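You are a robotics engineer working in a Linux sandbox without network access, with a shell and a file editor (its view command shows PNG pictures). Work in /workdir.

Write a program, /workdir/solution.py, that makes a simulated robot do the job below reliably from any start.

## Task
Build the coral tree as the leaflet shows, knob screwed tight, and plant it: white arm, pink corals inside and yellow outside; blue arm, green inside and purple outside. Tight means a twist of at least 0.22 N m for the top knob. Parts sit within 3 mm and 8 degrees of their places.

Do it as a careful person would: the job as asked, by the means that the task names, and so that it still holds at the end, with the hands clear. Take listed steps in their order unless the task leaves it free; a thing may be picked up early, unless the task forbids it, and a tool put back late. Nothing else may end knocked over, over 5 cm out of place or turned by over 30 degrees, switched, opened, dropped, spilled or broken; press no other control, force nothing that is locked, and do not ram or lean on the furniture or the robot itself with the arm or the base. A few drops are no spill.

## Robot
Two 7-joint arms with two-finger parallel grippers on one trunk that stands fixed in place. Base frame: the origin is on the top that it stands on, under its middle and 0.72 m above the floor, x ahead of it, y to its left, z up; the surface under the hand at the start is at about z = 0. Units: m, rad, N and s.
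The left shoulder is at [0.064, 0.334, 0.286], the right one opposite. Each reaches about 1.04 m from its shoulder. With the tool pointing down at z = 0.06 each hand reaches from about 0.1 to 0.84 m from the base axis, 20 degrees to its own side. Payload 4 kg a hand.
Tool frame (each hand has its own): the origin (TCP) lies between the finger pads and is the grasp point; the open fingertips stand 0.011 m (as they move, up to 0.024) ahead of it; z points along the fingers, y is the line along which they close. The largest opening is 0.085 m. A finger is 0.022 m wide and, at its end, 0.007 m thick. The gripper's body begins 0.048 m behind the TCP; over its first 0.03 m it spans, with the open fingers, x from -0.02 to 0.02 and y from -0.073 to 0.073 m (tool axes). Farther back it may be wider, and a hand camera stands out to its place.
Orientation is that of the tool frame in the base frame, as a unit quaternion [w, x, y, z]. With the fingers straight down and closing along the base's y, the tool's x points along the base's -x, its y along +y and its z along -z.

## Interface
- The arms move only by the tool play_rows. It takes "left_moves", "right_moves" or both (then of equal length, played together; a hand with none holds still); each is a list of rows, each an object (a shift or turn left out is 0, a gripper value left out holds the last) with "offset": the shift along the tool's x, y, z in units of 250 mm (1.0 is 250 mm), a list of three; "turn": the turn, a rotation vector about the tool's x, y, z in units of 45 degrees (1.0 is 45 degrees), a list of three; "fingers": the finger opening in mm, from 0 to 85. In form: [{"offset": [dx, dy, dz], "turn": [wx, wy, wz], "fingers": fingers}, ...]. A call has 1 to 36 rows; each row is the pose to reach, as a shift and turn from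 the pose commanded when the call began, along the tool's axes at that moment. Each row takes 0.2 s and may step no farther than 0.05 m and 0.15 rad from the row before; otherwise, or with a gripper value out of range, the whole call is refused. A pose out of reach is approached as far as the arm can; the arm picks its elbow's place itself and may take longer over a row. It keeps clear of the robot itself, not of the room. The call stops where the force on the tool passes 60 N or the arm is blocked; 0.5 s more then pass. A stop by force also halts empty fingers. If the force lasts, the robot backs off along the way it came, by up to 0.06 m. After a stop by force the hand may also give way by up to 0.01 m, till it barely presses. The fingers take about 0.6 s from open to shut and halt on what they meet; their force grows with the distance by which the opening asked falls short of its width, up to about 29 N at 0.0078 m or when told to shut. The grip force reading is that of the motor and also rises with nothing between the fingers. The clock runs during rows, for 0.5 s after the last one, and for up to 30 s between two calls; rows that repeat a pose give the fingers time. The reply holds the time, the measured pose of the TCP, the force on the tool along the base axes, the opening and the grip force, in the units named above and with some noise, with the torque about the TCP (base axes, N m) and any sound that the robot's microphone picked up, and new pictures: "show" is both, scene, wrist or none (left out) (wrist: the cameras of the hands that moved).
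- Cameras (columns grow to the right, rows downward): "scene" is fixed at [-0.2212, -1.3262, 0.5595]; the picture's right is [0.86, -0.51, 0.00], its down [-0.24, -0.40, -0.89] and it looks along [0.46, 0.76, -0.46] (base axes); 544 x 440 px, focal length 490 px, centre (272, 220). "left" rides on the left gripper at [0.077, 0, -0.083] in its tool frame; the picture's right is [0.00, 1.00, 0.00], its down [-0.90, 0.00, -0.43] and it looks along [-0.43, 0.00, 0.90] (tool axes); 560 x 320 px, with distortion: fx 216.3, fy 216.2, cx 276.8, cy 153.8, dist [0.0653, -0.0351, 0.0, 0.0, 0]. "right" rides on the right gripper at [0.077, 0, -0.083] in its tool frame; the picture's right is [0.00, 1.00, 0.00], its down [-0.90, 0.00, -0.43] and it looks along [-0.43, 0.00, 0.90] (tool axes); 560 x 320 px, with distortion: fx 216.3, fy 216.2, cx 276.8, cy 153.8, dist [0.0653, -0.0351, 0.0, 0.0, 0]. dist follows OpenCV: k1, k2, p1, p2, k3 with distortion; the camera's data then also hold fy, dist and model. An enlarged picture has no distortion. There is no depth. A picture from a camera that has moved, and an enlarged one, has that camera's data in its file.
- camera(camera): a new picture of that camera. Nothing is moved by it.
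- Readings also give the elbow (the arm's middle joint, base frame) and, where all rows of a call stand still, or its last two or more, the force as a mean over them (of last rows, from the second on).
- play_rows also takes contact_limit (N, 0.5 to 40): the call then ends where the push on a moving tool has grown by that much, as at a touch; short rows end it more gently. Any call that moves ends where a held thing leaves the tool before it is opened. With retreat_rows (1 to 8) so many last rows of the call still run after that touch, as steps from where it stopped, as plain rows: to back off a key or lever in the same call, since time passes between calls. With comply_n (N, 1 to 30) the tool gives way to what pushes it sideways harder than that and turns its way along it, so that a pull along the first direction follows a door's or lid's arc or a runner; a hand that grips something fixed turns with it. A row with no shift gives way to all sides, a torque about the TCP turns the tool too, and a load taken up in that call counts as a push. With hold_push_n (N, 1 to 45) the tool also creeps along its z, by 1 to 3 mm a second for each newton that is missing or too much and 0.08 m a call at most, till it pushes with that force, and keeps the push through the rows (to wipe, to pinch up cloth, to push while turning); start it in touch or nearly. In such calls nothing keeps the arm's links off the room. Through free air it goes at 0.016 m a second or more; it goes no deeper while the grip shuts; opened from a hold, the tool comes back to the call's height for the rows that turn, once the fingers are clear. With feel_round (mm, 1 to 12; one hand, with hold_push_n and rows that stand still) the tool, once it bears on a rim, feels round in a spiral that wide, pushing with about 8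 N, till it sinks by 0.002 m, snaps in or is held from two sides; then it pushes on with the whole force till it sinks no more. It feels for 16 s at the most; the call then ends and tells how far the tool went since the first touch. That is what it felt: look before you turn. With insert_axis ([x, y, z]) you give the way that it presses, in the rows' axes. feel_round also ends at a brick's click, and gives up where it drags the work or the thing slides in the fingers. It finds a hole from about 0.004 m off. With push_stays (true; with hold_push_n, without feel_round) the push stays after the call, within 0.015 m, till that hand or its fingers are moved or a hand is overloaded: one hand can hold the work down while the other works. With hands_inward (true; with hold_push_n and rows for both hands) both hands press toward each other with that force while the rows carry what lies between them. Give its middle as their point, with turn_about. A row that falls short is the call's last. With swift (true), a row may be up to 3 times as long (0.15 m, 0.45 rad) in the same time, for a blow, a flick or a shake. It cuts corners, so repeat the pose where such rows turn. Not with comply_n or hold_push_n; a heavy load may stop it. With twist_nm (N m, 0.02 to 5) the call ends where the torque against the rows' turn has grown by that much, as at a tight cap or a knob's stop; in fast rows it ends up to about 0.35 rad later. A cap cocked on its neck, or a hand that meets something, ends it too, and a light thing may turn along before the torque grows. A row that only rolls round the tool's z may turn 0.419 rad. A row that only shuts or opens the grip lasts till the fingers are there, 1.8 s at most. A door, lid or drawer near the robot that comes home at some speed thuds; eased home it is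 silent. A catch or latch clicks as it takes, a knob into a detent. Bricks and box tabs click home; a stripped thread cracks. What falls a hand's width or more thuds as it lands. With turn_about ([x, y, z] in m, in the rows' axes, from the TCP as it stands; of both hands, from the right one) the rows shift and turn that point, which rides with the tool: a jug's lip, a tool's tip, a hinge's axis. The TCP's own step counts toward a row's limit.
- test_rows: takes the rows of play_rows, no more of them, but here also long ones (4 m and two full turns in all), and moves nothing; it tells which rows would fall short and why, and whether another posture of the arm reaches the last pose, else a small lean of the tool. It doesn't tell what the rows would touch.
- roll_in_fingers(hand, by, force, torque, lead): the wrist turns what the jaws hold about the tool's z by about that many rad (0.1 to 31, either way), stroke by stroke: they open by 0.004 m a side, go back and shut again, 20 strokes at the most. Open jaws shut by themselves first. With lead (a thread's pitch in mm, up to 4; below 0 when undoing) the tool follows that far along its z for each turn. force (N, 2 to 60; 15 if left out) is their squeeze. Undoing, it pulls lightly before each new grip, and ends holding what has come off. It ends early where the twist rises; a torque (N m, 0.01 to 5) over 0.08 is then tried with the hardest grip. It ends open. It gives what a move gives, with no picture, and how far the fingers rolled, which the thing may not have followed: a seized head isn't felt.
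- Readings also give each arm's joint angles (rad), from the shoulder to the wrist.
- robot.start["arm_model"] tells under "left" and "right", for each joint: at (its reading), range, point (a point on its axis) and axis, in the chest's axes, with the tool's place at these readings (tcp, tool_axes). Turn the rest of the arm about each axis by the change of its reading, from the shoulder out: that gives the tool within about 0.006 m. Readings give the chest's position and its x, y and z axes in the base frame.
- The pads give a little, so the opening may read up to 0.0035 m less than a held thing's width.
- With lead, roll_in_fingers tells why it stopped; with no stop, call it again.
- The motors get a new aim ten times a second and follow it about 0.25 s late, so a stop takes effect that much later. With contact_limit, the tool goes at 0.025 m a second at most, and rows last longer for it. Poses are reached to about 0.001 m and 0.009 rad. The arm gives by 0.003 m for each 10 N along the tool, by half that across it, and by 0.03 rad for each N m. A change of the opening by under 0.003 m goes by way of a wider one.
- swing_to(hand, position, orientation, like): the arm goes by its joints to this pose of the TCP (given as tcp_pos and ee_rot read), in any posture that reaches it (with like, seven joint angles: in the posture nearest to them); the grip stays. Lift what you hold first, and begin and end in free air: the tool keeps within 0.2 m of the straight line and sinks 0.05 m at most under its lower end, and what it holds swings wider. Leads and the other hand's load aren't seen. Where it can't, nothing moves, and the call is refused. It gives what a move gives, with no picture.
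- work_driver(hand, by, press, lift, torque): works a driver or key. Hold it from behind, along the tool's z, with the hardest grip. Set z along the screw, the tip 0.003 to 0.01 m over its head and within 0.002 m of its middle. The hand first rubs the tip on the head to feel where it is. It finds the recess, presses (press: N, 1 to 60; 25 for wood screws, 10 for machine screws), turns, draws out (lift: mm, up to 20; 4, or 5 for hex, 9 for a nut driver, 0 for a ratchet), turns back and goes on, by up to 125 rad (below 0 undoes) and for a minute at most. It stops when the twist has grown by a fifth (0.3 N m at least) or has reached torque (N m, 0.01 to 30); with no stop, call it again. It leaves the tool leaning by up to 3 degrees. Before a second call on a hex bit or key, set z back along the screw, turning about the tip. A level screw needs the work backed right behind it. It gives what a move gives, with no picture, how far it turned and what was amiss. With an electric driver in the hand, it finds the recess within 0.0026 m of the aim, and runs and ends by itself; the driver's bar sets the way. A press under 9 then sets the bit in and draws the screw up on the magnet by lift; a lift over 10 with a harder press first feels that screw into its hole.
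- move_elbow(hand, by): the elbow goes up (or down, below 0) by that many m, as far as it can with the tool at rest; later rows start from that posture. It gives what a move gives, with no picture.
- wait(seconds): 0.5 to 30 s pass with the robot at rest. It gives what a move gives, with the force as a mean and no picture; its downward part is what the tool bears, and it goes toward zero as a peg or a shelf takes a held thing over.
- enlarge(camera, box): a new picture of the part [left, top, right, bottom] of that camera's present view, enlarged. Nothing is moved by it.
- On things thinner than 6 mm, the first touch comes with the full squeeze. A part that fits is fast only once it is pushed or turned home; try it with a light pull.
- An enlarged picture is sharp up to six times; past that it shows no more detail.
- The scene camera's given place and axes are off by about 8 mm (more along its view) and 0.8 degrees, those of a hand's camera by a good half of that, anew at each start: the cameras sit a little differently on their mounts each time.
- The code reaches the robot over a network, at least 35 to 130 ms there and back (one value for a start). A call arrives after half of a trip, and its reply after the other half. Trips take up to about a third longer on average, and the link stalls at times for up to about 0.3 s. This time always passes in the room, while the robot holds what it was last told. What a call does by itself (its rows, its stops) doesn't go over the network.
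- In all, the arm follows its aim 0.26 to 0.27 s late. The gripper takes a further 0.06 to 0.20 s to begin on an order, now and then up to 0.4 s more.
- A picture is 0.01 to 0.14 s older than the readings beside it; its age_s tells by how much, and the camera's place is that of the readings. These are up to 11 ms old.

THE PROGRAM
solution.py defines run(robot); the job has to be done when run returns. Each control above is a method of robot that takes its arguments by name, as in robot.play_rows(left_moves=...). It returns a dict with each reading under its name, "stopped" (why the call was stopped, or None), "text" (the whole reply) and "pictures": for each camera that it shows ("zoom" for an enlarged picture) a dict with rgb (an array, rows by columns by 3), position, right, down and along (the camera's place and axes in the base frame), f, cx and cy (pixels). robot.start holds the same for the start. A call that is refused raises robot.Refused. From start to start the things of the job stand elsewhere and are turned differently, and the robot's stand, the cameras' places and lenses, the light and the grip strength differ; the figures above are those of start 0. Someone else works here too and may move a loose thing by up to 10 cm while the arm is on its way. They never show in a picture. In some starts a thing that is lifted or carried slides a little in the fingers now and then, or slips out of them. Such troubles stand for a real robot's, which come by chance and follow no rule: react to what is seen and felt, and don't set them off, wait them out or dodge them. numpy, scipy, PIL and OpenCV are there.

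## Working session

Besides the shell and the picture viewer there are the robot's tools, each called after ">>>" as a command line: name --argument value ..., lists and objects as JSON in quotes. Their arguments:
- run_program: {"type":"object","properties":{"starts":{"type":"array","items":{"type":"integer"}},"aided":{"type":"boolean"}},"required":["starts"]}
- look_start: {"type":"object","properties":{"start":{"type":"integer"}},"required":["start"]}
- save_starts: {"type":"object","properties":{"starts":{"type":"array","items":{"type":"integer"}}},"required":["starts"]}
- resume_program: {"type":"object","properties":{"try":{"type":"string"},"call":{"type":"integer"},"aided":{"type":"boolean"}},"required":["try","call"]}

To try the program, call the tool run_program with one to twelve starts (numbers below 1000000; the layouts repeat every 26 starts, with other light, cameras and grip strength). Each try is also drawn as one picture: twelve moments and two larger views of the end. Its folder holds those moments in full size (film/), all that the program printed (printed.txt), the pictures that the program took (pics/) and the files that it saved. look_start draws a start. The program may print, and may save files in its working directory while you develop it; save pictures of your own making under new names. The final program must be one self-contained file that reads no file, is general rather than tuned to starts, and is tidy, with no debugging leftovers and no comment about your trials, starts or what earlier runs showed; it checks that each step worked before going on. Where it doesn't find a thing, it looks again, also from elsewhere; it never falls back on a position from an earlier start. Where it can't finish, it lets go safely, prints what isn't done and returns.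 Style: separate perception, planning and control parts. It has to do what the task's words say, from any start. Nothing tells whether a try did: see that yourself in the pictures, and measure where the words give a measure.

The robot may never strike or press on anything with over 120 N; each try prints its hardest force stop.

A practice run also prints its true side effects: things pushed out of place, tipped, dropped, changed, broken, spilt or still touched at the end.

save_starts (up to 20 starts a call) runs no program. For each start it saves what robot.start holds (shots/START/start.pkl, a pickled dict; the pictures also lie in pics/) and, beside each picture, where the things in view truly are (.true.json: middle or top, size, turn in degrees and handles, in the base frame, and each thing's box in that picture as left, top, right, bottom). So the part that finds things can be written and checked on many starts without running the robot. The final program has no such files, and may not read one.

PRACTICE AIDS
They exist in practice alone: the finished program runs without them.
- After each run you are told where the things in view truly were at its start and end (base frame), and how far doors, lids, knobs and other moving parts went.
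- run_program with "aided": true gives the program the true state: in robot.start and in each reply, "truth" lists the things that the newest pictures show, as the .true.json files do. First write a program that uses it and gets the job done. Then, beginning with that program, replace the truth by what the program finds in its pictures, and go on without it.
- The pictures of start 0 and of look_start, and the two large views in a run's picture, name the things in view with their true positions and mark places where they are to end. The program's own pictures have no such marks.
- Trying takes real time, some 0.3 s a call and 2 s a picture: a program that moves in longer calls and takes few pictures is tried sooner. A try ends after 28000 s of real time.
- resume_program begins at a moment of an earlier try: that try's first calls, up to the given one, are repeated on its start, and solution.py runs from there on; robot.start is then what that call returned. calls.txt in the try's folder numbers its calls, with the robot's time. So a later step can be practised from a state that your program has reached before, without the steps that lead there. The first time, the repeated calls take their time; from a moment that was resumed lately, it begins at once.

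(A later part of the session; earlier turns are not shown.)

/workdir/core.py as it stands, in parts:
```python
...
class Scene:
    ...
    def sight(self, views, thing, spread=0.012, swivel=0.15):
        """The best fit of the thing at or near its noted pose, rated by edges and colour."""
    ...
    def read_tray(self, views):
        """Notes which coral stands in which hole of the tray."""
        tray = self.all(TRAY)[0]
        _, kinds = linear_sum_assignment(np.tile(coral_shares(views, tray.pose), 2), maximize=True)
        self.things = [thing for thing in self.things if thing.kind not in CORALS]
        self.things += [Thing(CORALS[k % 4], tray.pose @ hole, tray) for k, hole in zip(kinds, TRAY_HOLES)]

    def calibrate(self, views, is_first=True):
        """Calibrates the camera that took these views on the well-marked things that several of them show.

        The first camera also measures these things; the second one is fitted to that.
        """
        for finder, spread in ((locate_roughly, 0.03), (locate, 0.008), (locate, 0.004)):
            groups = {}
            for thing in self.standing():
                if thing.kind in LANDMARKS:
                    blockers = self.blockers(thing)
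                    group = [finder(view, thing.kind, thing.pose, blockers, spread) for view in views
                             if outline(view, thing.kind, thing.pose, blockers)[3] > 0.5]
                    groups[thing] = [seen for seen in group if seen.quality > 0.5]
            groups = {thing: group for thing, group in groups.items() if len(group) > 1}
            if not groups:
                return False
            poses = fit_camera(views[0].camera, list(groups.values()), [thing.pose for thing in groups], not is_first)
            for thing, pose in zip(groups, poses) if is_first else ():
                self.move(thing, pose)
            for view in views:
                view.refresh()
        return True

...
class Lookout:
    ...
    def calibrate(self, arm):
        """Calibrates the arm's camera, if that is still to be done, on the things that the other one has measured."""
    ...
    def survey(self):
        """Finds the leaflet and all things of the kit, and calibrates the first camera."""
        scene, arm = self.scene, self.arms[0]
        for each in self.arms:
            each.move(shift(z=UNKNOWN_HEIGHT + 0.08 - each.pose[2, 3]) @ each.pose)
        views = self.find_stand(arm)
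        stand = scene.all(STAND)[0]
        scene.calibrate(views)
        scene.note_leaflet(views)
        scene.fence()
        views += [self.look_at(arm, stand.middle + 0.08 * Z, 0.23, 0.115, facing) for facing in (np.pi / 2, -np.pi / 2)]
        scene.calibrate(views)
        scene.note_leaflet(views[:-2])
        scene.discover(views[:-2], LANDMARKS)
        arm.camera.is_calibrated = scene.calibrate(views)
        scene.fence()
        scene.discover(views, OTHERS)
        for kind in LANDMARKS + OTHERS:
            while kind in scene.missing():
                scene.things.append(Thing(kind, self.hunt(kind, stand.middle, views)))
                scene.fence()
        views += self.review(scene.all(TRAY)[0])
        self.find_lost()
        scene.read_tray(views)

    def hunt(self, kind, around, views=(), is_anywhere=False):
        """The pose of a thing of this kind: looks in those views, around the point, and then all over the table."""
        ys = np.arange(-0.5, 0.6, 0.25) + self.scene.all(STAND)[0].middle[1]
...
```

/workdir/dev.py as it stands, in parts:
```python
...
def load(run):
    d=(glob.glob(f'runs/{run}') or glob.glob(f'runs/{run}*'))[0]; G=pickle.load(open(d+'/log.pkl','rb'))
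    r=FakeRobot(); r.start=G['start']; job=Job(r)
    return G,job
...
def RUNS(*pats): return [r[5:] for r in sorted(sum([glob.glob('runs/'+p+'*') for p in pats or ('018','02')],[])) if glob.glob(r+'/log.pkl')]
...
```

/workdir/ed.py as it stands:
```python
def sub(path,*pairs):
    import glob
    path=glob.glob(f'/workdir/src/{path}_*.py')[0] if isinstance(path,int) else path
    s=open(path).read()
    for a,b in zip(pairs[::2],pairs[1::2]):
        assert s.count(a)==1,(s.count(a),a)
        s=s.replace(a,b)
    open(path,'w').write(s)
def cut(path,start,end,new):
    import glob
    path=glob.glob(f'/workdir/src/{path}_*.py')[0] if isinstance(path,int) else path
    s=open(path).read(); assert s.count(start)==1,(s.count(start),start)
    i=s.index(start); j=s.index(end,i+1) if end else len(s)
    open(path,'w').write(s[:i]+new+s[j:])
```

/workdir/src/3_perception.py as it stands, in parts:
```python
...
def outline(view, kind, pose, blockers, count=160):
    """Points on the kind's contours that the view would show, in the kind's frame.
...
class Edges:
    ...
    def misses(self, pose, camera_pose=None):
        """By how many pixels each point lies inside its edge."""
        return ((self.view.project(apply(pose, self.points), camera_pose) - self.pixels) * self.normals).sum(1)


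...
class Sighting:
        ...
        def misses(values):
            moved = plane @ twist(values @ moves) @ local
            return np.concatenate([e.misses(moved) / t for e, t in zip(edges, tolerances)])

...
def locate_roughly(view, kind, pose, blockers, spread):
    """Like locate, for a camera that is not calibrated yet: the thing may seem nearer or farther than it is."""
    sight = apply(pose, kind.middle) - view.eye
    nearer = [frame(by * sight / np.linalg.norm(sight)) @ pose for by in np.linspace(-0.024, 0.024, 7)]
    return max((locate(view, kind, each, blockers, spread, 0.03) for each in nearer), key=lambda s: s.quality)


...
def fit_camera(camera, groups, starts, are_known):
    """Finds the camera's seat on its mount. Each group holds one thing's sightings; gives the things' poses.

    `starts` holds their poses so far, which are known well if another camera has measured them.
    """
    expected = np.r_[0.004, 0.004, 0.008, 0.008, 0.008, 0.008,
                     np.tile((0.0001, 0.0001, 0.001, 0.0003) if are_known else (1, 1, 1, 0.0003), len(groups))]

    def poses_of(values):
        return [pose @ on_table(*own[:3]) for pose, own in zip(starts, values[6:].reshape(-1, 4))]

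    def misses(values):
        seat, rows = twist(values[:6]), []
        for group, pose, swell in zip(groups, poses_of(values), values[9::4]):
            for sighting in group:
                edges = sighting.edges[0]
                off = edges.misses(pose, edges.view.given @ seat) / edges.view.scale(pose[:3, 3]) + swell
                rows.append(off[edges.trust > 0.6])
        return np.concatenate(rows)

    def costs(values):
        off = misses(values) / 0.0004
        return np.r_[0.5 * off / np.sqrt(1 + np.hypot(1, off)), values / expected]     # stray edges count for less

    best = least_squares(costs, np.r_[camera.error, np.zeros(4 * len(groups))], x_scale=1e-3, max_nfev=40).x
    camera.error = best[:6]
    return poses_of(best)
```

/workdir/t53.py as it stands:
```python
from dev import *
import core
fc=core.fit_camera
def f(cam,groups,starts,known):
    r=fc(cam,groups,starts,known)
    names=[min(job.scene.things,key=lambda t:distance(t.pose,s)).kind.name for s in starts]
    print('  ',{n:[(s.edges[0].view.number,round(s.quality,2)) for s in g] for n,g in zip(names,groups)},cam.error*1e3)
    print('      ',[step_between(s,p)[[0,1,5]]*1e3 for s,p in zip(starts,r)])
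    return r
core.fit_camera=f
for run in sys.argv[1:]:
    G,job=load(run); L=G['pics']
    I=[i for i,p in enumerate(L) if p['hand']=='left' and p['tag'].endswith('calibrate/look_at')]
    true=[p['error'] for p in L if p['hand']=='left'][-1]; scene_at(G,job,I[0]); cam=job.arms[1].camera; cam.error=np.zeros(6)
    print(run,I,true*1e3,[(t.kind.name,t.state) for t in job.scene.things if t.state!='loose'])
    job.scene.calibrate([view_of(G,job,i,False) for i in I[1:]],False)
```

```bash
cd /workdir && cat > t54.py <<'EOF'
from dev import *
for run in RUNS('026','027','028','029','030'):
    G,job=load(run); L=G['pics']
    I=[i for i,p in enumerate(L) if p['hand']=='left' and p['tag'].endswith('calibrate/look_at')]
    T={n:p[:2,3].round(2) for n,p,s in L[-1]['things']}
    print(run,T.get('stand'),T.get('tray'),I,sum(p['hand']=='left' for p in L),len(L))
EOF
python t54.py; cat src/5_planning.py
```

```text
026_start104 [ 0.29 -0.52] [ 0.27 -0.18] [15, 16, 17, 18, 19, 20] 13 80
026_start105 [ 0.29 -0.52] [ 0.35 -0.19] [15, 16, 17, 18, 19, 20] 9 71
026_start121 [ 0.29 -0.52] [ 0.3  -0.15] [] 0 61
026_start122 [ 0.29 -0.52] [ 0.22 -0.21] [] 0 24
026_start126 [ 0.29 -0.52] [ 0.3  -0.19] [15, 16, 17, 18, 19, 20] 12 80
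026_start127 [ 0.29 -0.52] [ 0.18 -0.16] [15, 16, 17, 18, 19, 20] 11 74
026_start128 [ 0.29 -0.52] [ 0.38 -0.19] [15, 16, 17, 18, 19, 20] 9 72
026_start129 [ 0.29 -0.52] [ 0.36 -0.18] [15, 16, 17, 18, 19, 20] 9 74
027_start106 [ 0.29 -0.52] [ 0.29 -0.18] [12, 13, 14, 15, 16, 17] 12 72
027_start107 [ 0.29 -0.12] [0.37 0.21] [] 0 63
027_start108 [ 0.29 -0.12] [0.29 0.21] [9, 10, 11, 12, 13, 14] 25 76
027_start109 [ 0.29 -0.52] [ 0.39 -0.19] [12, 13, 14, 15, 16, 17] 9 67
027_start111 [ 0.29 -0.52] [ 0.29 -0.17] [15, 16, 17, 18, 19, 20] 9 94
027_start112 [0.24 0.03] [0.25 0.38] [11, 12, 13, 14, 15, 16] 32 84
027_start115 [ 0.29 -0.12] [0.32 0.21] [9, 10, 11, 12, 13, 14] 60 81
027_start119 [ 0.29 -0.52] [ 0.38 -0.16] [] 0 71
027_start120 [ 0.29 -0.52] [ 0.27 -0.19] [15, 16, 17, 18, 19, 20] 10 85
027_start148 [ 0.29 -0.52] [ 0.22 -0.21] [53, 54, 55, 56, 57] 9 76
028_start1 [ 0.29 -0.52] [ 0.35 -0.19] [54, 55, 56, 57, 58] 8 102
028_start10 [ 0.34 -0.17] [0.38 0.19] [12, 13, 14, 15, 16, 17] 17 88
028_start17 [ 0.29 -0.52] [ 0.3  -0.15] [12, 13, 14, 15, 16, 17] 9 93
028_start2 [ 0.29 -0.52] [ 0.3  -0.18] [14, 15, 16, 17, 18, 19] 12 122
028_start6 [ 0.29 -0.12] [0.28 0.21] [9, 10, 11, 12, 13, 14] 18 78
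028_start8 [0.24 0.03] [0.25 0.38] [] 0 65
029_start214 [ 0.29 -0.12] [0.28 0.21] [] 0 61
029_start216 [0.24 0.03] [0.25 0.38] [9, 10, 11, 12, 13, 14] 32 81
029_start217 [ 0.29 -0.52] [ 0.2  -0.17] [57, 58, 59, 60, 61] 7 84
029_start218 [ 0.34 -0.17] [0.38 0.2 ] [12, 13, 14, 15, 16, 17] 17 82
029_start220 [ 0.29 -0.52] [ 0.4  -0.18] [28, 29, 30, 31, 32, 33] 10 89
029_start221 [ 0.29 -0.52] [ 0.16 -0.17] [60, 61, 62, 63, 64] 9 83
029_start222 [ 0.34 -0.17] [0.34 0.18] [12, 13, 14, 15, 16, 17] 15 70
029_start224 [ 0.29 -0.52] [ 0.27 -0.19] [15, 16, 17, 18, 19, 20] 9 74
029_start227 [ 0.34 -0.17] [0.21 0.18] [] 0 68
029_start228 [ 0.34 -0.17] [0.3  0.18] [] 0 65
029_start229 [ 0.29 -0.12] [0.41 0.23] [] 0 78
029_start231 [ 0.29 -0.52] [ 0.19 -0.16] [] 0 34
030_start231 [ 0.29 -0.52] [ 0.18 -0.16] [57, 58, 59, 60, 61] 7 80
030_start232 [ 0.3  -0.52] [ 0.37 -0.18] [] 0 36

# ======================================================================================
# Planning
# ======================================================================================

AMPLE = 0.015       # more clearance than this counts for nothing
RELEASE = 0.012     # the fingers open by this much to let go
EASY = 3.5          # a plan that costs less than this is taken without a look at roundabout ones
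TILTS = (0, 12, -12, 22, -22, 30, -30, 38, -38, 48, -48, -53, 62, 70, 90, -90)
UPWARD = np.vstack([Z, ring(0.6, 0.8, corners=8), ring(0.98, 0.2, corners=8)])


@dataclass(eq=False)
class Grip:
    tool: np.ndarray        # in the frame of the thing
    width: float
    cost: float
    is_rough: bool = False  # then the thing may turn as the fingers close

    @property
    def least_width(self):
        return 0.006 if self.is_rough else self.width - 0.0035


@dataclass(eq=False)
class Seat:
    """Where a thing is to go: it fits there in that many turns about z, and sinks by `depth` on the way."""
    place: np.ndarray       # in the frame of the base, if there is one
    turns: int
    depth: float = 0.0
    base: Thing = None
    rest: np.ndarray = field(default_factory=lambda: np.eye(4))

    @property
    def pose(self):
        return self.base.pose @ self.place if self.base else self.place

    @property
    def ways(self):
        return [turn(Z * 2 * np.pi * k / self.turns) @ self.rest for k in range(self.turns)]


@dataclass(eq=False)
class Pick:
    grasp: np.ndarray
    hover: np.ndarray
    opening: float
    cost: float


@dataclass(eq=False)
class Transfer:
    arm: "Arm"
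    thing: Thing
    grip: Grip
    pick: Pick
    seat: Seat
    turned: np.ndarray      # the thing's pose in the frame of the seat
    cost: float             # with that of the transfers that have to follow

    @property
    def outcome(self):
        return {self.thing: self.seat.pose @ self.turned}


@lru_cache(None)
def grips(kind):
    """The ways to hold the kind's body between the pads, best first."""
    found = []
    for yaw in np.arange(0, 360, 15 if kind.is_round else 90):
        length, width = kind.size[:2] if yaw % 180 == 0 else kind.size[1::-1]
        if width > 0.065:
            continue
        pad = np.array(list(itertools.product(np.linspace(-0.011, 0.011, 23), [0], np.linspace(-0.036, 0, 37))))
        for tilt in TILTS:
            axes = pointing_down(0, tilt * DEGREE)
            points = apply(axes, pad + Z * fingertip(width))
            height = kind.grip_floor - points[:, 2].min()
            middle = points[points[:, 2] + height < kind.size[2], 0].mean()
            offsets = (0, 0.03, -0.03, 0.045, -0.045, 0.065, -0.065) if length > 0.1 else (0,)
            if abs(tilt) > 45:      # fit for a thing on its side: the fingertips stay clear of what it lies on
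                middle -= math.copysign(max(0, (np.sign(tilt) * (middle - points[:, 0])).max() + 0.0025 - length / 2), tilt)
            for offset in offsets:
                cost = min(abs(tilt) / (60 if kind.size[2] > 0.03 else 32), 2) ** 2 + (5 * offset / length) ** 2
                cost += 0.3 * (kind.peg and tilt > 0)       # the coral then hides its hole from the camera
                found.append(Grip(turn(Z * yaw * DEGREE) @ shift(offset - middle, 0, height) @ axes, width, cost))
    return sorted(found, key=lambda grip: grip.cost)


def rough_grips(thing):
    """Grips in any turn, square or askew. They serve only to get a thing out of a tight place."""
    points = apply(thing.pose, thing.kind.corners)
    middle = points.mean(0)
    for tilt, yaw in itertools.product(np.array([0, 25, -25, 45, -45, 60]) * DEGREE, np.arange(0, 360, 15) * DEGREE):
        tool = frame(middle) @ pointing_down(yaw, tilt)
        across = (points - middle) @ tool[:3, 1]
        past_middle = (middle[2] - thing.solids[0].low[2] - 0.003 - 0.011 * abs(math.sin(tilt))) / math.cos(tilt)
        tool = tool @ shift(0, (across.min() + across.max()) / 2, past_middle - fingertip(thing.kind.size[1]))
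        if np.ptp(across) < 0.072:
            yield Grip(inverse(thing.pose) @ tool, np.ptp(across), 6 + 2 * tilt ** 2, is_rough=True)


def grips_from_above(thing, may_be_rough):
    """Those grips that have the fingers point downward and close on the level, best first."""
    exact = [grip for grip in grips(thing.kind)
             if thing.pose[2] @ grip.tool[:, 2] < -0.25 and abs(thing.pose[2] @ grip.tool[:, 1]) < 0.2]
    return exact + list(rough_grips(thing) if may_be_rough else ())


def sphere_cloud(solids, margin):
    return np.vstack([solid.spheres() for solid in solids]) + (0, 0, 0, margin)


@lru_cache(None)
def hand_spheres(millimetres):
    return [sphere_cloud(solids, margin)
            for solids, margin in zip(hand_shape(millimetres / 1000), (0.0005, 0.003, 0.007))]


@lru_cache(None)
def load_spheres(kind):
    return sphere_cloud(kind.solids, 0.0)


class Room:
    """Solids to keep clear of. As much as `leeway` of the usual margins may be used up."""

    def __init__(self, solids, leeway):
        self.planes = np.array([solid.planes for solid in solids]).reshape(-1, 10, 4)
        self.low = np.array([solid.low for solid in solids]).reshape(-1, 3)
        self.high = np.array([solid.high for solid in solids]).reshape(-1, 3)
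        self.leeway = leeway

    def slack(self, spheres, pose=np.eye(4), margin=0.0):
        """The least gap, beyond the margin, between these spheres and the solids."""
        centres = apply(pose, spheres[:, :3]).astype(np.float32)
        reach = spheres[:, 3].max() + margin + AMPLE
        near = self.planes[((self.low < centres.max(0) + reach) & (self.high > centres.min(0) - reach)).all(1)]
        if not len(near):
            return AMPLE
        return min(AMPLE, ((near[..., :3] @ centres.T + near[..., 3:]).max(1) - spheres[:, 3]).min() - margin + self.leeway)

    def hand_cost(self, poses, opening, margin=0.0):
        """A cost that rises as the hand comes near anything on its way through the poses; endless if it touches."""
        fingers, *others = hand_spheres(round(opening * 1000))
        least = AMPLE
        for pose in poses:
            least = min([least] + [self.slack(spheres, pose, margin) for spheres in others])
            if least < 0 or self.slack(fingers, pose, margin) < 0:
                return math.inf
        return (1 - least / AMPLE) ** 2

    def load_passes(self, kind, poses, margin):
        return all(self.slack(load_spheres(kind), pose, margin) >= 0 for pose in poses)

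    def links_pass(self, kinematics, joints):
        elbow, wrist, tool = kinematics.forward(joints)
        centres = np.vstack([np.linspace(elbow, wrist, 9), np.linspace(wrist, apply(tool, -0.19 * Z), 4)])
        return self.slack(np.insert(centres, 3, 0.06, axis=1)) >= 0


def reach_cost(kinematics, poses):
    """The worst strain on the joints on the way through the poses."""
    worst, joints = 0.0, None
    for pose in poses:
        before, joints = joints, kinematics.solve(pose, joints)
        worst = max(worst, kinematics.strain(joints))
        if worst == math.inf:
            break
        if before is not None and abs(joints - before).max() > 0.3:
            worst = math.inf if abs(joints - before).max() > 2 else max(worst, 2.0)
    return worst


def way_cost(arm, room, poses, opening):
    """The cost of a straight way that leads from free air in to the work."""
    cost = reach_cost(arm.kinematics, poses)
    if cost < math.inf:
        cost += room.hand_cost(poses[::-1], opening)
    if cost < math.inf and room.links_pass(arm.kinematics, arm.kinematics.solve(poses[-1])):
        return cost
    return math.inf


def bends(poses):
    """The first and the last of these evenly spaced poses, and those at which their way bends."""
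    return [pose for k, pose in enumerate(poses)
            if k in (0, len(poses) - 1) or not np.allclose(poses[k - 1] + poses[k + 1], 2 * pose)]


def stages(kinematics, first, last):
    """Postures that divide a swing. The robot would take a way of its own for one that strays or sinks far."""
    way = np.array([kinematics.forward(joints)[2][:3, 3] for joints in np.linspace(first, last, 9)])
    stray = np.linalg.norm(way - np.linspace(way[0], way[-1], 9), axis=1).max()
    if stray < 0.15 and way[:, 2].min() > way[[0, -1], 2].min() - 0.03:
        return [np.array(last)]
    middle = np.add(first, last) / 2
    return stages(kinematics, first, middle) + stages(kinematics, middle, last)


def joint_travel(a, b):
    return float(abs(a - b) @ (0.1, 0.1, 0.0, 0.1, 0.05, 0.05, 0.05))


def on_its_side(kind, pose):
    """The pose in which a toppled thing comes to rest when it is let go on the table."""
    return on_table(*pose[:2, 3], math.atan2(pose[1, 2], pose[0, 2]), kind.size[0] / 2) @ turn(Y * np.pi / 2)


def above_seat(pose, seat):
    return shift(z=max(seat.depth + 0.035, 0.06)) @ pose


class Planner:
    def __init__(self, scene, arms):
        self.scene, self.arms = scene, arms
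        self.failed = []        # transfers that went wrong; grips like theirs are shunned
        self.leeway = 0.0       # raised for a transfer that cannot be made with the usual margins

    def room(self, arm, without=()):
        """What this arm has to keep clear of while the other one is parked. The columns have the widest margin."""
        solids = self.scene.obstacles(without) + [each.kinematics.column.grown(-2 * self.leeway) for each in self.arms]
        for other in self.arms:
            if other is not arm:
                pose = self.parking_pose(other)
                solids += other.kinematics.links(other.kinematics.solve(pose)) + [cylinder(0.2, -0.18, 0.02).moved(pose)]
        return Room(solids, self.leeway)

    @staticmethod
    def parking_pose(arm):
        x, y, _ = arm.kinematics.shoulder
        return on_table(x, y, math.copysign(65 * DEGREE, y)) @ shift(0.28, 0, 0.45) @ pointing_down(np.pi)

    def pick(self, arm, room, thing, grip):
        """The best way in to take the thing with this grip, or None."""
        pose, grasp = thing.pose, thing.pose @ grip.tool
        if arm.kinematics.strain(arm.kinematics.solve(grasp)) == math.inf:
            return None
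        ways = [(Z, 0.0)] + [(-grasp[:3, 2], 0.5)] * bool(grasp[2, 2] > -0.97 and not thing.base)
        for (away, way_price), (gap, gap_price) in itertools.product(ways, ((0.011, 0.0), (0.007, 0.3), (0.004, 1.0))):
            hover = frame(0.08 * away) @ grasp
            way, opening = straight(hover, grasp), min(grip.width + 2 * gap, WIDE_OPEN)
            cost = way_cost(arm, room, way, opening)
            if cost < math.inf:
                cost += room.hand_cost([grasp], grip.width) + min(room.hand_cost([shift(z=0.06) @ hover], opening), 1.5)
            if cost < math.inf and room.load_passes(
                    thing.kind, [frame(p[:3, 3] - grasp[:3, 3]) @ pose for p in way[:-1]], -0.006):
                cost += sum(max(0, 2.5 - 4 * angle(grasp, plan.pick.grasp @ turn(Z * by))) for by in (0, np.pi)
                            for plan in self.failed if plan.thing is thing and distance(grasp, plan.pick.grasp) < 0.02)
                return Pick(grasp, hover, opening, cost + way_price + gap_price)
        return None

    def adjusted_pick(self, plan):
        """The plan's pick for the thing as a close look has shown it, which allows for smaller margins; or None."""
        self.leeway += 0.001
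        return self.pick(plan.arm, self.room(plan.arm, [plan.thing]), plan.thing, plan.grip)

    def can_pick(self, thing):
        rooms = {arm: self.room(arm, [thing]) for arm in self.arms}
        choice = grips_from_above(thing, may_be_rough=True)
        return any(self.pick(arm, rooms[arm], thing, grip) for grip in choice for arm in self.arms)

    def put_cost(self, arm, room, tool, grip, seat):
        if arm.kinematics.strain(arm.kinematics.solve(tool)) == math.inf:
            return math.inf
        return way_cost(arm, room, straight(above_seat(tool, seat), tool), grip.width + RELEASE)

    def put(self, arm, seat):
        """The best turn in which the thing that the arm holds can be put into the seat, or None."""
        room, grip = self.room(arm), Grip(inverse(arm.in_hand), arm.opening, 0.0)
        best, limit = None, math.inf
        for turned in seat.ways:
            tool = seat.pose @ turned @ grip.tool
            cost = self.put_cost(arm, room, tool, grip, seat)
            if cost < limit:
                cost += 2 * joint_travel(arm.joints, arm.kinematics.solve(tool))
            if cost < limit:
                best, limit = turned, cost
        return best

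    def transfer(self, thing, seat, limit=math.inf):
        """The best way to bring the thing to the seat with one grip, or None if none costs less than the limit."""
        stays_as_it_lies = seat.base is None and thing.is_toppled == (seat.rest[2, 2] < 0.7)
        best, choice = None, grips_from_above(thing, may_be_rough=stays_as_it_lies)
        for arm in sorted(self.arms, key=lambda a: a.price):
            room, known = self.room(arm, [thing]), {}
            for grip in choice:
                if arm.price + grip.cost >= limit:
                    break
                if thing.kind is KNOB and seat.base and grip.tool[2, 2] > -0.999:
                    continue
                puts = []
                for turned in seat.ways:
                    tool = seat.pose @ turned @ grip.tool
                    key = (tool + 2).round(4).tobytes()
                    if key not in known:
                        known[key] = self.put_cost(arm, room, tool, grip, seat), arm.kinematics.solve(tool)
                    if arm.price + grip.cost + known[key][0] < limit:
                        puts.append((turned, *known[key]))
                pick = puts and self.pick(arm, room, thing, grip)
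                if not pick:
                    continue
                at_pick = arm.kinematics.solve(pick.hover)
                for turned, put_cost, at_put in puts:
                    cost = (arm.price + grip.cost + pick.cost + put_cost
                            + joint_travel(arm.joints, at_pick) + joint_travel(at_pick, at_put))
                    if cost < limit:
                        best, limit = Transfer(arm, thing, grip, pick, seat, turned, cost), cost
        return best

    def via_free_place(self, thing, then, limit, later=None):
        """The best transfer of the thing to a free place, given the plan that `then(limit)` makes afterwards.

        `later` tells where other things will be by that time.
        """
        best, later = None, later or {}
        for stop in self.free_places(thing, later)[:14] if self.can_pick(thing) else ():
            first = self.transfer(thing, stop, limit - 0.5)
            if first:
                with self.scene.supposing({**later, **first.outcome}):
                    second = then(limit - 0.5 - first.cost)
                if second:
                    first.cost += second.cost + 0.5
                    best, limit = first, first.cost - 0.3
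        return best

    def relay(self, thing, seat, limit=math.inf, later=None):
        """The first of two transfers that bring the thing to the seat, or None."""
        return self.via_free_place(thing, lambda rest: self.transfer(thing, seat, rest), limit, later)

    def make_way(self, thing, seat, limit=math.inf):
        """A transfer of another part that stands in the way, or None."""
        def then(rest):
            return self.transfer(thing, seat, rest) or (rest == math.inf and self.relay(thing, seat))

        def nearness(other):
            return min(distance(other.pose, thing.pose), distance(other.pose, seat.pose))

        parts = [other for other in self.scene.standing([thing]) if other.state == "loose" and other.kind not in (STAND, TRAY)]
        for other in sorted(parts, key=nearness)[:4]:
            with self.scene.supposing({other: shift(z=-1)}):
                helps = then(limit - 1)
            plan = helps and self.via_free_place(other, then, limit)
            if plan:
                return plan
        return None

    def bring_out(self, thing, seat, later):
        """A transfer that lays a toppled thing on a free place, turned so that a hand can stand it up; or None."""
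        stops = self.free_places(thing, later)[:14] if thing.is_toppled and self.can_pick(thing) else []
        upright = [stop for stop in stops if stop.rest[2, 2] > 0.7]
        for stop in (replace(stop, turns=1, rest=way) for stop in stops if stop not in upright for way in stop.ways[::3]):
            plan = self.transfer(thing, stop)
            with self.scene.supposing({**later, thing: on_its_side(thing.kind, stop.pose @ stop.rest)}):
                if plan and any(self.transfer(thing, goal) for goal in [seat] + upright[:3]):
                    return plan
        return None

    def next_transfer(self, things, seat):
        """The first transfer of the best way to get one of the things to the seat, or None."""
        best = None
        for way in (self.transfer, self.relay, self.make_way):
            for thing in things:
                best = way(thing, seat, best.cost if best else math.inf) or best
            if best and best.cost < EASY:
                break
        return best

    def seat(self, step):
        base = self.scene.all(step.base)[0]
        return Seat(step.seat, step.kind.fits or 24, step.depth, base)

    def open_steps(self):
        """The steps that are still to be done, in their order."""
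        return [step for step in STEPS if all(distance(thing.pose, self.seat(step).pose) > 0.02
                                              for thing in self.scene.all(step.kind, "fitted"))]

    def plan(self, step):
        """The next transfer toward getting this step done, or None."""
        for leeway in (0.0, 0.003):
            self.leeway = leeway
            plan = step.kind is WHITE_ARM and self.forestall([each for each in self.open_steps() if each.base is STAND])
            plan = plan or self.next_transfer(self.scene.all(step.kind, "loose"), self.seat(step))
            if plan:
                return plan
        return next(filter(None, self.last_resorts(step)), None)

    def last_resorts(self, step):
        """Transfers that may open a way for the step: its part is brought out, or other corals are planted first."""
        for thing in self.scene.all(step.kind, "loose"):
            yield self.bring_out(thing, self.seat(step), {})
        self.leeway = 0.0
        for other in self.open_steps() if step.kind.peg else ():
            for thing in self.scene.all(other.kind, "loose"):
                yield self.transfer(thing, self.seat(other))

    def forestall(self, steps):
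        """A transfer that takes a part out of where the tree will close in on it during these steps, or None."""
        later = {}
        for step in steps:
            seat = self.seat(step)
            thing = next(thing for thing in self.scene.all(step.kind, "loose") if thing not in later)
            if any(solid.gap(thing.middle) < 0.15 for other in later for solid in Thing(other.kind, later[other]).solids):
                with self.scene.supposing(later):
                    plan = self.transfer(thing, seat, EASY) or self.next_transfer([thing], seat)
                early = (not plan or plan.cost > EASY) and self.relay(thing, seat, plan.cost - 0.5 if plan else math.inf, later)
                early = early or (not plan and self.bring_out(thing, seat, later))
                if early:
                    return early
            later[thing] = seat.pose
        return None

    def free_places(self, thing, later):
        """Seats for a short stop, those with most room and in easy reach first."""
        tray = self.scene.all(TRAY)[0]
        holes = [Seat(hole, 24, thing.kind.peg, tray) for hole in self.scene.free_holes(tray, thing) if thing.kind.peg]
        as_it_lies = frame(-thing.middle * (1, 1, 0) - Z * thing.solids[0].low[2]) @ thing.pose
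        ways_up = [np.eye(4)] * (not thing.kind.peg) + [as_it_lies] * thing.is_toppled
        ys = np.arange(self.scene.span[0] + 0.06, self.scene.span[1] - 0.1, 0.02)
        places = np.array(list(itertools.product(np.arange(0.1, 0.5, 0.02), ys, [0.0])))
        solids = self.scene.obstacles([thing])[1:] + self.scene.fixtures
        solids += [solid for other in later for solid in Thing(other.kind, later[other]).solids]
        room = np.min([solid.gap(places + Z * max(solid.low[2], 0)) for solid in solids], axis=0) - thing.kind.radius
        out = np.min([np.linalg.norm((places - arm.kinematics.shoulder)[:, :2], axis=1) for arm in self.arms], axis=0)
        merit = np.minimum(room, 0.05) + 0.5 * np.minimum(out, 0.3) - 0.03 * np.linalg.norm(places - thing.middle, axis=1)
        chosen = []
        for k in np.argsort(-merit):
            if room[k] > 0.012 and all(np.linalg.norm(places[k] - other) > 0.06 for other in chosen):
                chosen.append(places[k])
        return holes + [Seat(frame(place), 24, rest=rest) for place in chosen for rest in ways_up]

    @staticmethod
    def passage_cost(arm, room, poses, margin=0.0):
        """The cost of taking the hand, as it is and with its load, through these poses."""
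        if arm.load and not room.load_passes(arm.load.kind, [pose @ arm.in_hand for pose in poses], margin):
            return math.inf
        return room.hand_cost(poses, arm.opening, margin)

    def climbs(self, arm, room, pose, posture, floor):
        """Ways up from this pose to open air above the floor, each as its poses and the posture at its top."""
        def cost(way):
            after = frame(0.04 * way) @ rungs[-1]
            joints = arm.kinematics.solve(after, postures[-1])
            if joints is None or not room.links_pass(arm.kinematics, joints):
                return math.inf
            return (arm.kinematics.strain(joints) + 1.5 * (1 - way[2])
                    + min(self.passage_cost(arm, room, straight(rungs[-1], after)[1:]), 5)
                    + self.passage_cost(arm, room, straight(rungs[-1], after)[1:], -0.003)
                    + min(self.passage_cost(arm, room, [after], 0.015), 1))

        rungs, postures = [pose], [posture]
        while rungs[-1][2, 3] < 0.44 and len(rungs) < 14:
            way = Z if cost(Z) < 0.3 else min(UPWARD, key=cost)
            if cost(way) == math.inf:
                break
            rungs.append(frame(0.04 * way) @ rungs[-1])
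            postures.append(arm.kinematics.solve(rungs[-1], postures[-1]))
        return [(rungs[:k + 1], postures[k]) for k, rung in enumerate(rungs)
                if posture is not None and (rung[2, 3] > floor or rung is rungs[-1])]

    def route(self, arm, goal, floor=0.0):
        """The lowest clear way to the goal, or None: poses to climb, postures to swing and poses to sink through."""
        room, kinematics = self.room(arm), arm.kinematics

        @lru_cache(None)
        def is_clear(first, last):
            postures = np.linspace(first, last, 3 + int(abs(np.subtract(last, first)).max() / 0.06))[1:-1]
            return (self.passage_cost(arm, room, [kinematics.forward(joints)[2] for joints in postures], 0.018) < math.inf
                    and all(room.links_pass(kinematics, joints) for joints in postures[::2]))

        ends = [self.climbs(arm, room, *end, floor) for end in ((arm.pose, arm.joints), (goal, kinematics.solve(goal)))]
        pairs = sorted(itertools.product(*ends), key=lambda pair: sum(len(poses) for poses, _ in pair))
        aloft = kinematics.solve(shift(0.38, kinematics.shoulder[1], 0.45) @ pointing_down(np.pi))
        for rolls, ((up, first), (down, last)) in itertools.product(("on the way", "first", "last", "aloft"), pairs):
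            at = {"first": first, "last": last, "aloft": aloft}.get(rolls)
            between = [] if at is None else [(*at[:6], first[6]), (*at[:6], last[6])]
            postures = list(dict.fromkeys([tuple(first), *between, tuple(last)]))
            swings = list(zip(postures, postures[1:]))
            if all(is_clear(*swing) for swing in swings):
                return bends(up), [stage for swing in swings for stage in stages(kinematics, *swing)], bends(down)[::-1]
        return None

    def viewpoint(self, arm, point, away, facing=None, slant=0.0):
        """A pose from which the camera looks down on the point from that far, and its cost; or (None, inf).

        `facing` is the hand's preferred turn about the vertical, `slant` that of the line of sight from it.
        """
        room, solids = self.room(arm), self.scene.blockers()
        solids = [solid for solid in solids if solid.gap(point) > 0.01] + [a.kinematics.column for a in self.arms]
        sights = np.vstack([Z] + [ring(math.sin(a * DEGREE), math.cos(a * DEGREE), corners=8) for a in (14, 28, 42)])
        options = []
        for yaw, tilt in itertools.product(range(0, 360, 30), (25, 5)):
            axes = pointing_down(yaw * DEGREE, tilt * DEGREE)
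            askew = 0 if facing is None else 1 - math.cos(yaw * DEGREE - facing)
            for sight in sights:
                pose = frame(point + away * sight) @ axes @ frame(-CAMERA_MOUNT[:3, 3])
                x, y, z = apply(inverse(pose @ CAMERA_MOUNT), point)
                joints = arm.kinematics.solve(pose)
                strain = arm.kinematics.strain(joints)
                if strain < math.inf and abs(x) < 0.75 * z and -0.45 * z < y < 0.3 * z:
                    cost = 3 * (math.acos(sight[2]) - slant) ** 2 + 2 * (y / z) ** 2 + joint_travel(arm.joints, joints)
                    options.append((cost + strain + askew, pose, joints))
        for cost, pose, joints in sorted(options, key=lambda option: option[0]):
            eye = apply(pose, CAMERA_MOUNT[:3, 3])
            if (self.passage_cost(arm, room, [pose], 0.025) < math.inf and room.links_pass(arm.kinematics, joints)
                    and not hidden(eye, point[None], solids, 0.008)[0]):
                return pose, cost
        return None, math.inf
```

```bash
cd /workdir && cat > e1.py <<'EOF'
from ed import *
sub(3,'''        off = misses(values) / 0.0004
        return np.r_[0.5 * off / np.sqrt(1 + np.hypot(1, off)), values / expected]     # stray edges count for less
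''','''        off = np.r_[misses(values) / 0.0004, values[6:] / thing_errors]
        return np.r_[0.5 * off / np.sqrt(1 + np.hypot(1, off)), values[:6] / mount_errors]     # outliers count for less
''','''    expected = np.r_[0.004, 0.004, 0.008, 0.008, 0.008, 0.008,
                     np.tile((0.0001, 0.0001, 0.001, 0.0003) if are_known else (1, 1, 1, 0.0003), len(groups))]
''','''    mount_errors = (0.004, 0.004, 0.008, 0.008, 0.008, 0.008)
    thing_errors = np.tile((2e-5, 2e-5, 2e-4, 0.0003) if are_known else (1, 1, 1, 0.0003), len(groups))
''')
sub(7,'''        scene.read_tray(views)
''','''        scene.read_tray(views)
        with suppress(Mishap):
            self.calibrate(self.arms[1])
''','''"""Finds the leaflet and all things of the kit, and calibrates the first camera."""''','''"""Finds the leaflet and all things of the kit, and calibrates the cameras while the parts lie open."""''')
EOF
python e1.py && python build.py logx.py && python t53.py 027_start120 029_start216 029_start220 | cut -c1-400 | grep -v array; cat lg.sh ev.sh
```

```text
027_start120 [15, 16, 17, 18, 19, 20] [-1.27  0.97 -3.12  8.02  2.83 -4.41] [('ballast weight', 'fitted')]
   {'stand': [(17, 0.87), (19, 0.8), (20, 0.85)], 'blue arm': [(17, 0.96), (19, 0.96)], 'number tag': [(17, 0.98), (19, 0.98)], 'top knob': [(17, 0.97), (19, 0.98), (20, 0.9)], 'tray': [(16, 0.7), (17, 0.96), (18, 0.69), (19, 0.9)]} [-1.2   0.89 -3.11  7.82  2.76 -4.41]
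   {'stand': [(17, 0.91), (19, 0.8), (20, 0.94)], 'blue arm': [(17, 0.97), (19, 0.95)], 'number tag': [(17, 0.98), (19, 0.98)], 'top knob': [(17, 0.96), (19, 0.96), (20, 0.88)], 'tray': [(16, 0.54), (17, 0.74), (18, 0.5), (19, 0.84)]} [-1.16  0.81 -3.13  7.7   2.71 -4.38]
   {'stand': [(17, 0.91), (19, 0.8), (20, 0.94)], 'blue arm': [(17, 0.97), (19, 0.95)], 'number tag': [(17, 0.98), (19, 0.98)], 'top knob': [(17, 0.95), (19, 0.96), (20, 0.89)], 'tray': [(16, 0.57), (17, 0.74), (19, 0.84)]} [-1.31  0.95 -3.11  7.97  2.86 -4.39]
029_start216 [9, 10, 11, 12, 13, 14] [ 3.22  1.27 -4.22  0.95 -4.08 -1.66] []
   {'stand': [(11, 0.96), (13, 0.88), (14, 0.83)], 'blue arm': [(13, 0.94), (14, 0.94)], 'number tag': [(13, 0.97), (14, 0.98)], 'top knob': [(11, 0.97), (13, 1.0), (14, 0.93)], 'tray': [(10, 0.96), (11, 0.9), (12, 0.98), (13, 0.92)]} [ 3.39  1.35 -4.41  1.34 -4.1  -1.74]
   {'stand': [(11, 0.96), (13, 0.9), (14, 0.92)], 'blue arm': [(13, 0.94), (14, 0.96)], 'number tag': [(13, 0.97), (14, 0.99)], 'top knob': [(11, 0.94), (13, 0.99), (14, 0.89)], 'tray': [(10, 0.64), (11, 0.86), (12, 0.62), (13, 0.59)]} [ 3.23  1.26 -4.23  0.91 -4.08 -1.64]
   {'stand': [(11, 0.96), (13, 0.9), (14, 0.92)], 'blue arm': [(13, 0.94), (14, 0.95)], 'number tag': [(13, 0.97), (14, 0.99)], 'top knob': [(11, 0.94), (13, 0.99), (14, 0.9)], 'tray': [(10, 0.65), (11, 0.87), (12, 0.62), (13, 0.6)]} [ 3.22  1.27 -4.23  0.95 -4.07 -1.66]
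029_start220 [28, 29, 30, 31, 32, 33] [-1.39 -3.05 -3.68  3.73  2.1  -2.32] [('ballast weight', 'fitted')]
   {'stand': [(30, 0.76), (32, 0.89), (33, 0.83)], 'number tag': [(30, 0.96), (32, 0.95)], 'top knob': [(29, 0.97), (30, 0.96), (31, 0.94), (32, 0.99), (33, 0.95)], 'tray': [(29, 0.85), (30, 0.95), (31, 0.86)]} [-1.45 -3.08 -3.75  3.59  2.12 -2.47]
   {'stand': [(30, 0.77), (32, 0.88), (33, 0.95)], 'number tag': [(30, 0.95), (32, 0.95)], 'top knob': [(29, 0.95), (30, 0.89), (31, 0.91), (32, 0.98), (33, 0.95)], 'tray': [(29, 0.54), (30, 0.8), (31, 0.65), (32, 0.64)]} [-1.4  -3.05 -3.68  3.81  2.11 -2.39]
   {'stand': [(30, 0.77), (32, 0.87), (33, 0.95)], 'number tag': [(30, 0.95), (32, 0.95)], 'top knob': [(29, 0.95), (30, 0.9), (31, 0.91), (32, 0.98), (33, 0.95)], 'tray': [(29, 0.54), (30, 0.8), (31, 0.65), (32, 0.65)]} [-1.41 -3.05 -3.67  3.78  2.12 -2.38]
#!/bin/bash
# lg.sh RUN [from-pattern]
sed -n "/${2:-FETCH}/,\$p" runs/$1/log.txt | sed -e 's/ q \[.*\]//' -e 's/bias.*//' -e 's/  */ /g' -e 's/\[ /[/g' -e 's/ \]/]/g' -e "s/'contact_limit'/cl/" -e 's/the force on the tool changed by as much as was asked/CONTACT/' | sed '/Traceback/,$d' | sed -e "s/, 'insert_axis[^}]*}/}/" | cut -c1-${3:-200}
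#!/bin/bash
# ev.sh RUN : only the notable lines
./lg.sh $1 FETCH 330 | grep -E "FETCH|!!|DROP|stopped|feel_round|went since|fell short|candidates|LOST" | grep -v -E "roll_in|twist_nm" | sed -e 's/err \[[^]]*\] //' -e 's/; the commanded pose.*//' -e 's/ lean [0-9.]*//g' -e "s/'hold_push_n': 8, //" -e "s/, 'insert_axis.*}/}/" -e 's/ cost.*from/ from/' | cut -c1-${2:-200}
```

```bash
cd /workdir && cat > e1.py <<'EOF'
from ed import *
sub(4,'''        for finder, spread in ((locate_roughly, 0.03), (locate, 0.008), (locate, 0.004)):
''','''        for is_rough in (True, False, False):
''','''                    group = [finder(view, thing.kind, thing.pose, blockers, spread) for view in views
                             if outline(view, thing.kind, thing.pose, blockers)[3] > 0.5]
''','''                    group = [locate_roughly(view, thing.kind, thing.pose, blockers, 0.03) if is_rough else
                             self.sight([view], thing, 0.008, 0.1)
                             for view in views if outline(view, thing.kind, thing.pose, blockers)[3] > 0.5]
''')
EOF
python e1.py && python build.py logx.py && python t53.py 027_start120 029_start216 029_start220 027_start148 028_start1 029_start221| cut -c1-400 | grep -v array
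```

```text
027_start120 [15, 16, 17, 18, 19, 20] [-1.27  0.97 -3.12  8.02  2.83 -4.41] [('ballast weight', 'fitted')]
   {'stand': [(17, 0.87), (19, 0.8), (20, 0.85)], 'blue arm': [(17, 0.96), (19, 0.96)], 'number tag': [(17, 0.98), (19, 0.98)], 'top knob': [(17, 0.97), (19, 0.98), (20, 0.9)], 'tray': [(16, 0.7), (17, 0.96), (18, 0.69), (19, 0.9)]} [-1.2   0.89 -3.11  7.82  2.76 -4.41]
   {'stand': [(17, 0.91), (19, 0.8), (20, 0.94)], 'blue arm': [(17, 0.97), (19, 0.95)], 'number tag': [(17, 0.98), (19, 0.98)], 'top knob': [(17, 0.86), (19, 0.88), (20, 0.85)], 'tray': [(16, 0.58), (17, 0.74), (18, 0.54), (19, 0.85)]} [-1.3   1.03 -3.1   8.14  2.87 -4.42]
   {'stand': [(17, 0.91), (19, 0.8), (20, 0.94)], 'blue arm': [(17, 0.97), (19, 0.96)], 'number tag': [(17, 0.98), (19, 0.98)], 'top knob': [(17, 0.86), (19, 0.88), (20, 0.85)], 'tray': [(16, 0.57), (17, 0.73), (19, 0.85)]} [-1.3   0.93 -3.12  7.93  2.85 -4.42]
029_start216 [9, 10, 11, 12, 13, 14] [ 3.22  1.27 -4.22  0.95 -4.08 -1.66] []
   {'stand': [(11, 0.96), (13, 0.88), (14, 0.83)], 'blue arm': [(13, 0.94), (14, 0.94)], 'number tag': [(13, 0.97), (14, 0.98)], 'top knob': [(11, 0.97), (13, 1.0), (14, 0.93)], 'tray': [(10, 0.96), (11, 0.9), (12, 0.98), (13, 0.92)]} [ 3.39  1.35 -4.41  1.34 -4.1  -1.74]
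   {'stand': [(11, 0.96), (13, 0.9), (14, 0.92)], 'blue arm': [(13, 0.94), (14, 0.96)], 'number tag': [(13, 0.97), (14, 0.99)], 'top knob': [(11, 0.87), (13, 0.97), (14, 0.84)], 'tray': [(10, 0.63), (11, 0.87), (12, 0.59), (13, 0.59)]} [ 3.21  1.26 -4.23  0.9  -4.06 -1.64]
   {'stand': [(11, 0.96), (13, 0.9), (14, 0.92)], 'blue arm': [(13, 0.94), (14, 0.95)], 'number tag': [(13, 0.97), (14, 0.99)], 'top knob': [(11, 0.87), (13, 0.97), (14, 0.84)], 'tray': [(10, 0.64), (11, 0.87), (12, 0.61), (13, 0.59)]} [ 3.21  1.26 -4.22  0.91 -4.07 -1.65]
029_start220 [28, 29, 30, 31, 32, 33] [-1.39 -3.05 -3.68  3.73  2.1  -2.32] [('ballast weight', 'fitted')]
   {'stand': [(30, 0.76), (32, 0.89), (33, 0.83)], 'number tag': [(30, 0.96), (32, 0.95)], 'top knob': [(29, 0.97), (30, 0.96), (31, 0.94), (32, 0.99), (33, 0.95)], 'tray': [(29, 0.85), (30, 0.95), (31, 0.86)]} [-1.45 -3.08 -3.75  3.59  2.12 -2.47]
   {'stand': [(30, 0.77), (32, 0.88), (33, 0.95)], 'number tag': [(30, 0.95), (32, 0.95)], 'top knob': [(29, 0.96), (30, 0.84), (31, 0.86), (32, 0.94), (33, 0.94)], 'tray': [(29, 0.57), (30, 0.8), (31, 0.65), (32, 0.64)]} [-1.48 -2.96 -3.71  3.9   2.2  -2.46]
   {'stand': [(30, 0.77), (32, 0.87), (33, 0.95)], 'number tag': [(30, 0.95), (32, 0.94)], 'top knob': [(29, 0.96), (30, 0.88), (31, 0.86), (32, 0.94), (33, 0.94)], 'tray': [(29, 0.63), (30, 0.8), (31, 0.66), (32, 0.64)]} [-1.46 -2.77 -3.67  4.3   2.24 -2.44]
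027_start148 [53, 54, 55, 56, 57] [ 3.1  -1.79 -4.5   0.05  2.59 -0.29] [('blue arm', 'fitted'), ('white arm', 'fitted'), ('number tag', 'fitted'), ('top knob', 'fitted'), ('ballast weight', 'fitted'), ('ballast weight', 'fitted'), ('long collar', 'fitted'), ('long collar', 'fitted'), ('short collar', 'fitted'), ('pink coral', 'fitted')]
   {'tray': [(54, 0.88), (55, 0.97), (56, 0.74), (57, 0.94)]} [ 2.06 -2.13 -4.29  0.21  5.32  7.7 ]
   {'tray': [(54, 0.76), (55, 0.88), (56, 0.89), (57, 0.91)]} [ 3.11 -1.77 -4.48  0.08  2.6   0.04]
   {'tray': [(54, 0.74), (55, 0.88), (56, 0.86), (57, 0.9)]} [ 3.11 -1.74 -4.55  0.2   2.58 -0.04]
028_start1 [54, 55, 56, 57, 58] [-6.34 -2.44 -2.12 -2.28  8.48  6.43] [('blue arm', 'fitted'), ('white arm', 'fitted'), ('number tag', 'fitted'), ('top knob', 'fitted'), ('ballast weight', 'fitted'), ('ballast weight', 'fitted'), ('long collar', 'fitted'), ('long collar', 'fitted'), ('short collar', 'fitted'), ('pink coral', 'fitted')]
   {'top knob': [(56, 0.89), (58, 0.9)], 'tray': [(55, 0.94), (56, 0.91), (57, 0.84), (58, 0.89)]} [-2.04 -3.4  -1.18 -9.11 -2.03  3.41]
   {'blue arm': [(56, 0.77), (58, 0.81)], 'top knob': [(56, 0.72), (58, 0.63)], 'tray': [(55, 0.62), (56, 0.63), (58, 0.73)]} [-2.38 -3.19 -0.28 -7.52 -1.51  3.83]
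   {'blue arm': [(56, 0.78), (58, 0.83)], 'top knob': [(56, 0.66), (58, 0.62)], 'tray': [(55, 0.61), (56, 0.62), (58, 0.8)]} [-2.02 -3.39  0.32 -8.47 -2.3   4.12]
029_start221 [60, 61, 62, 63, 64] [ 0.68 -1.27  0.23 -1.69 -6.11 -8.7 ] [('blue arm', 'fitted'), ('white arm', 'fitted'), ('number tag', 'fitted'), ('top knob', 'fitted'), ('ballast weight', 'fitted'), ('ballast weight', 'fitted'), ('long collar', 'fitted'), ('long collar', 'fitted'), ('short collar', 'fitted'), ('pink coral', 'fitted')]
   {'tray': [(61, 0.83), (62, 0.93), (63, 0.8), (64, 0.8)]} [ 0.41 -1.12  0.05 -1.38 -5.43 -8.5 ]
   {'tray': [(61, 0.83), (62, 0.92), (63, 0.86), (64, 0.76)]} [ 0.52 -1.14  0.07 -1.37 -5.75 -8.34]
   {'tray': [(61, 0.83), (62, 0.92), (63, 0.87), (64, 0.76)]} [ 0.51 -1.1   0.07 -1.28 -5.75 -8.52]
```

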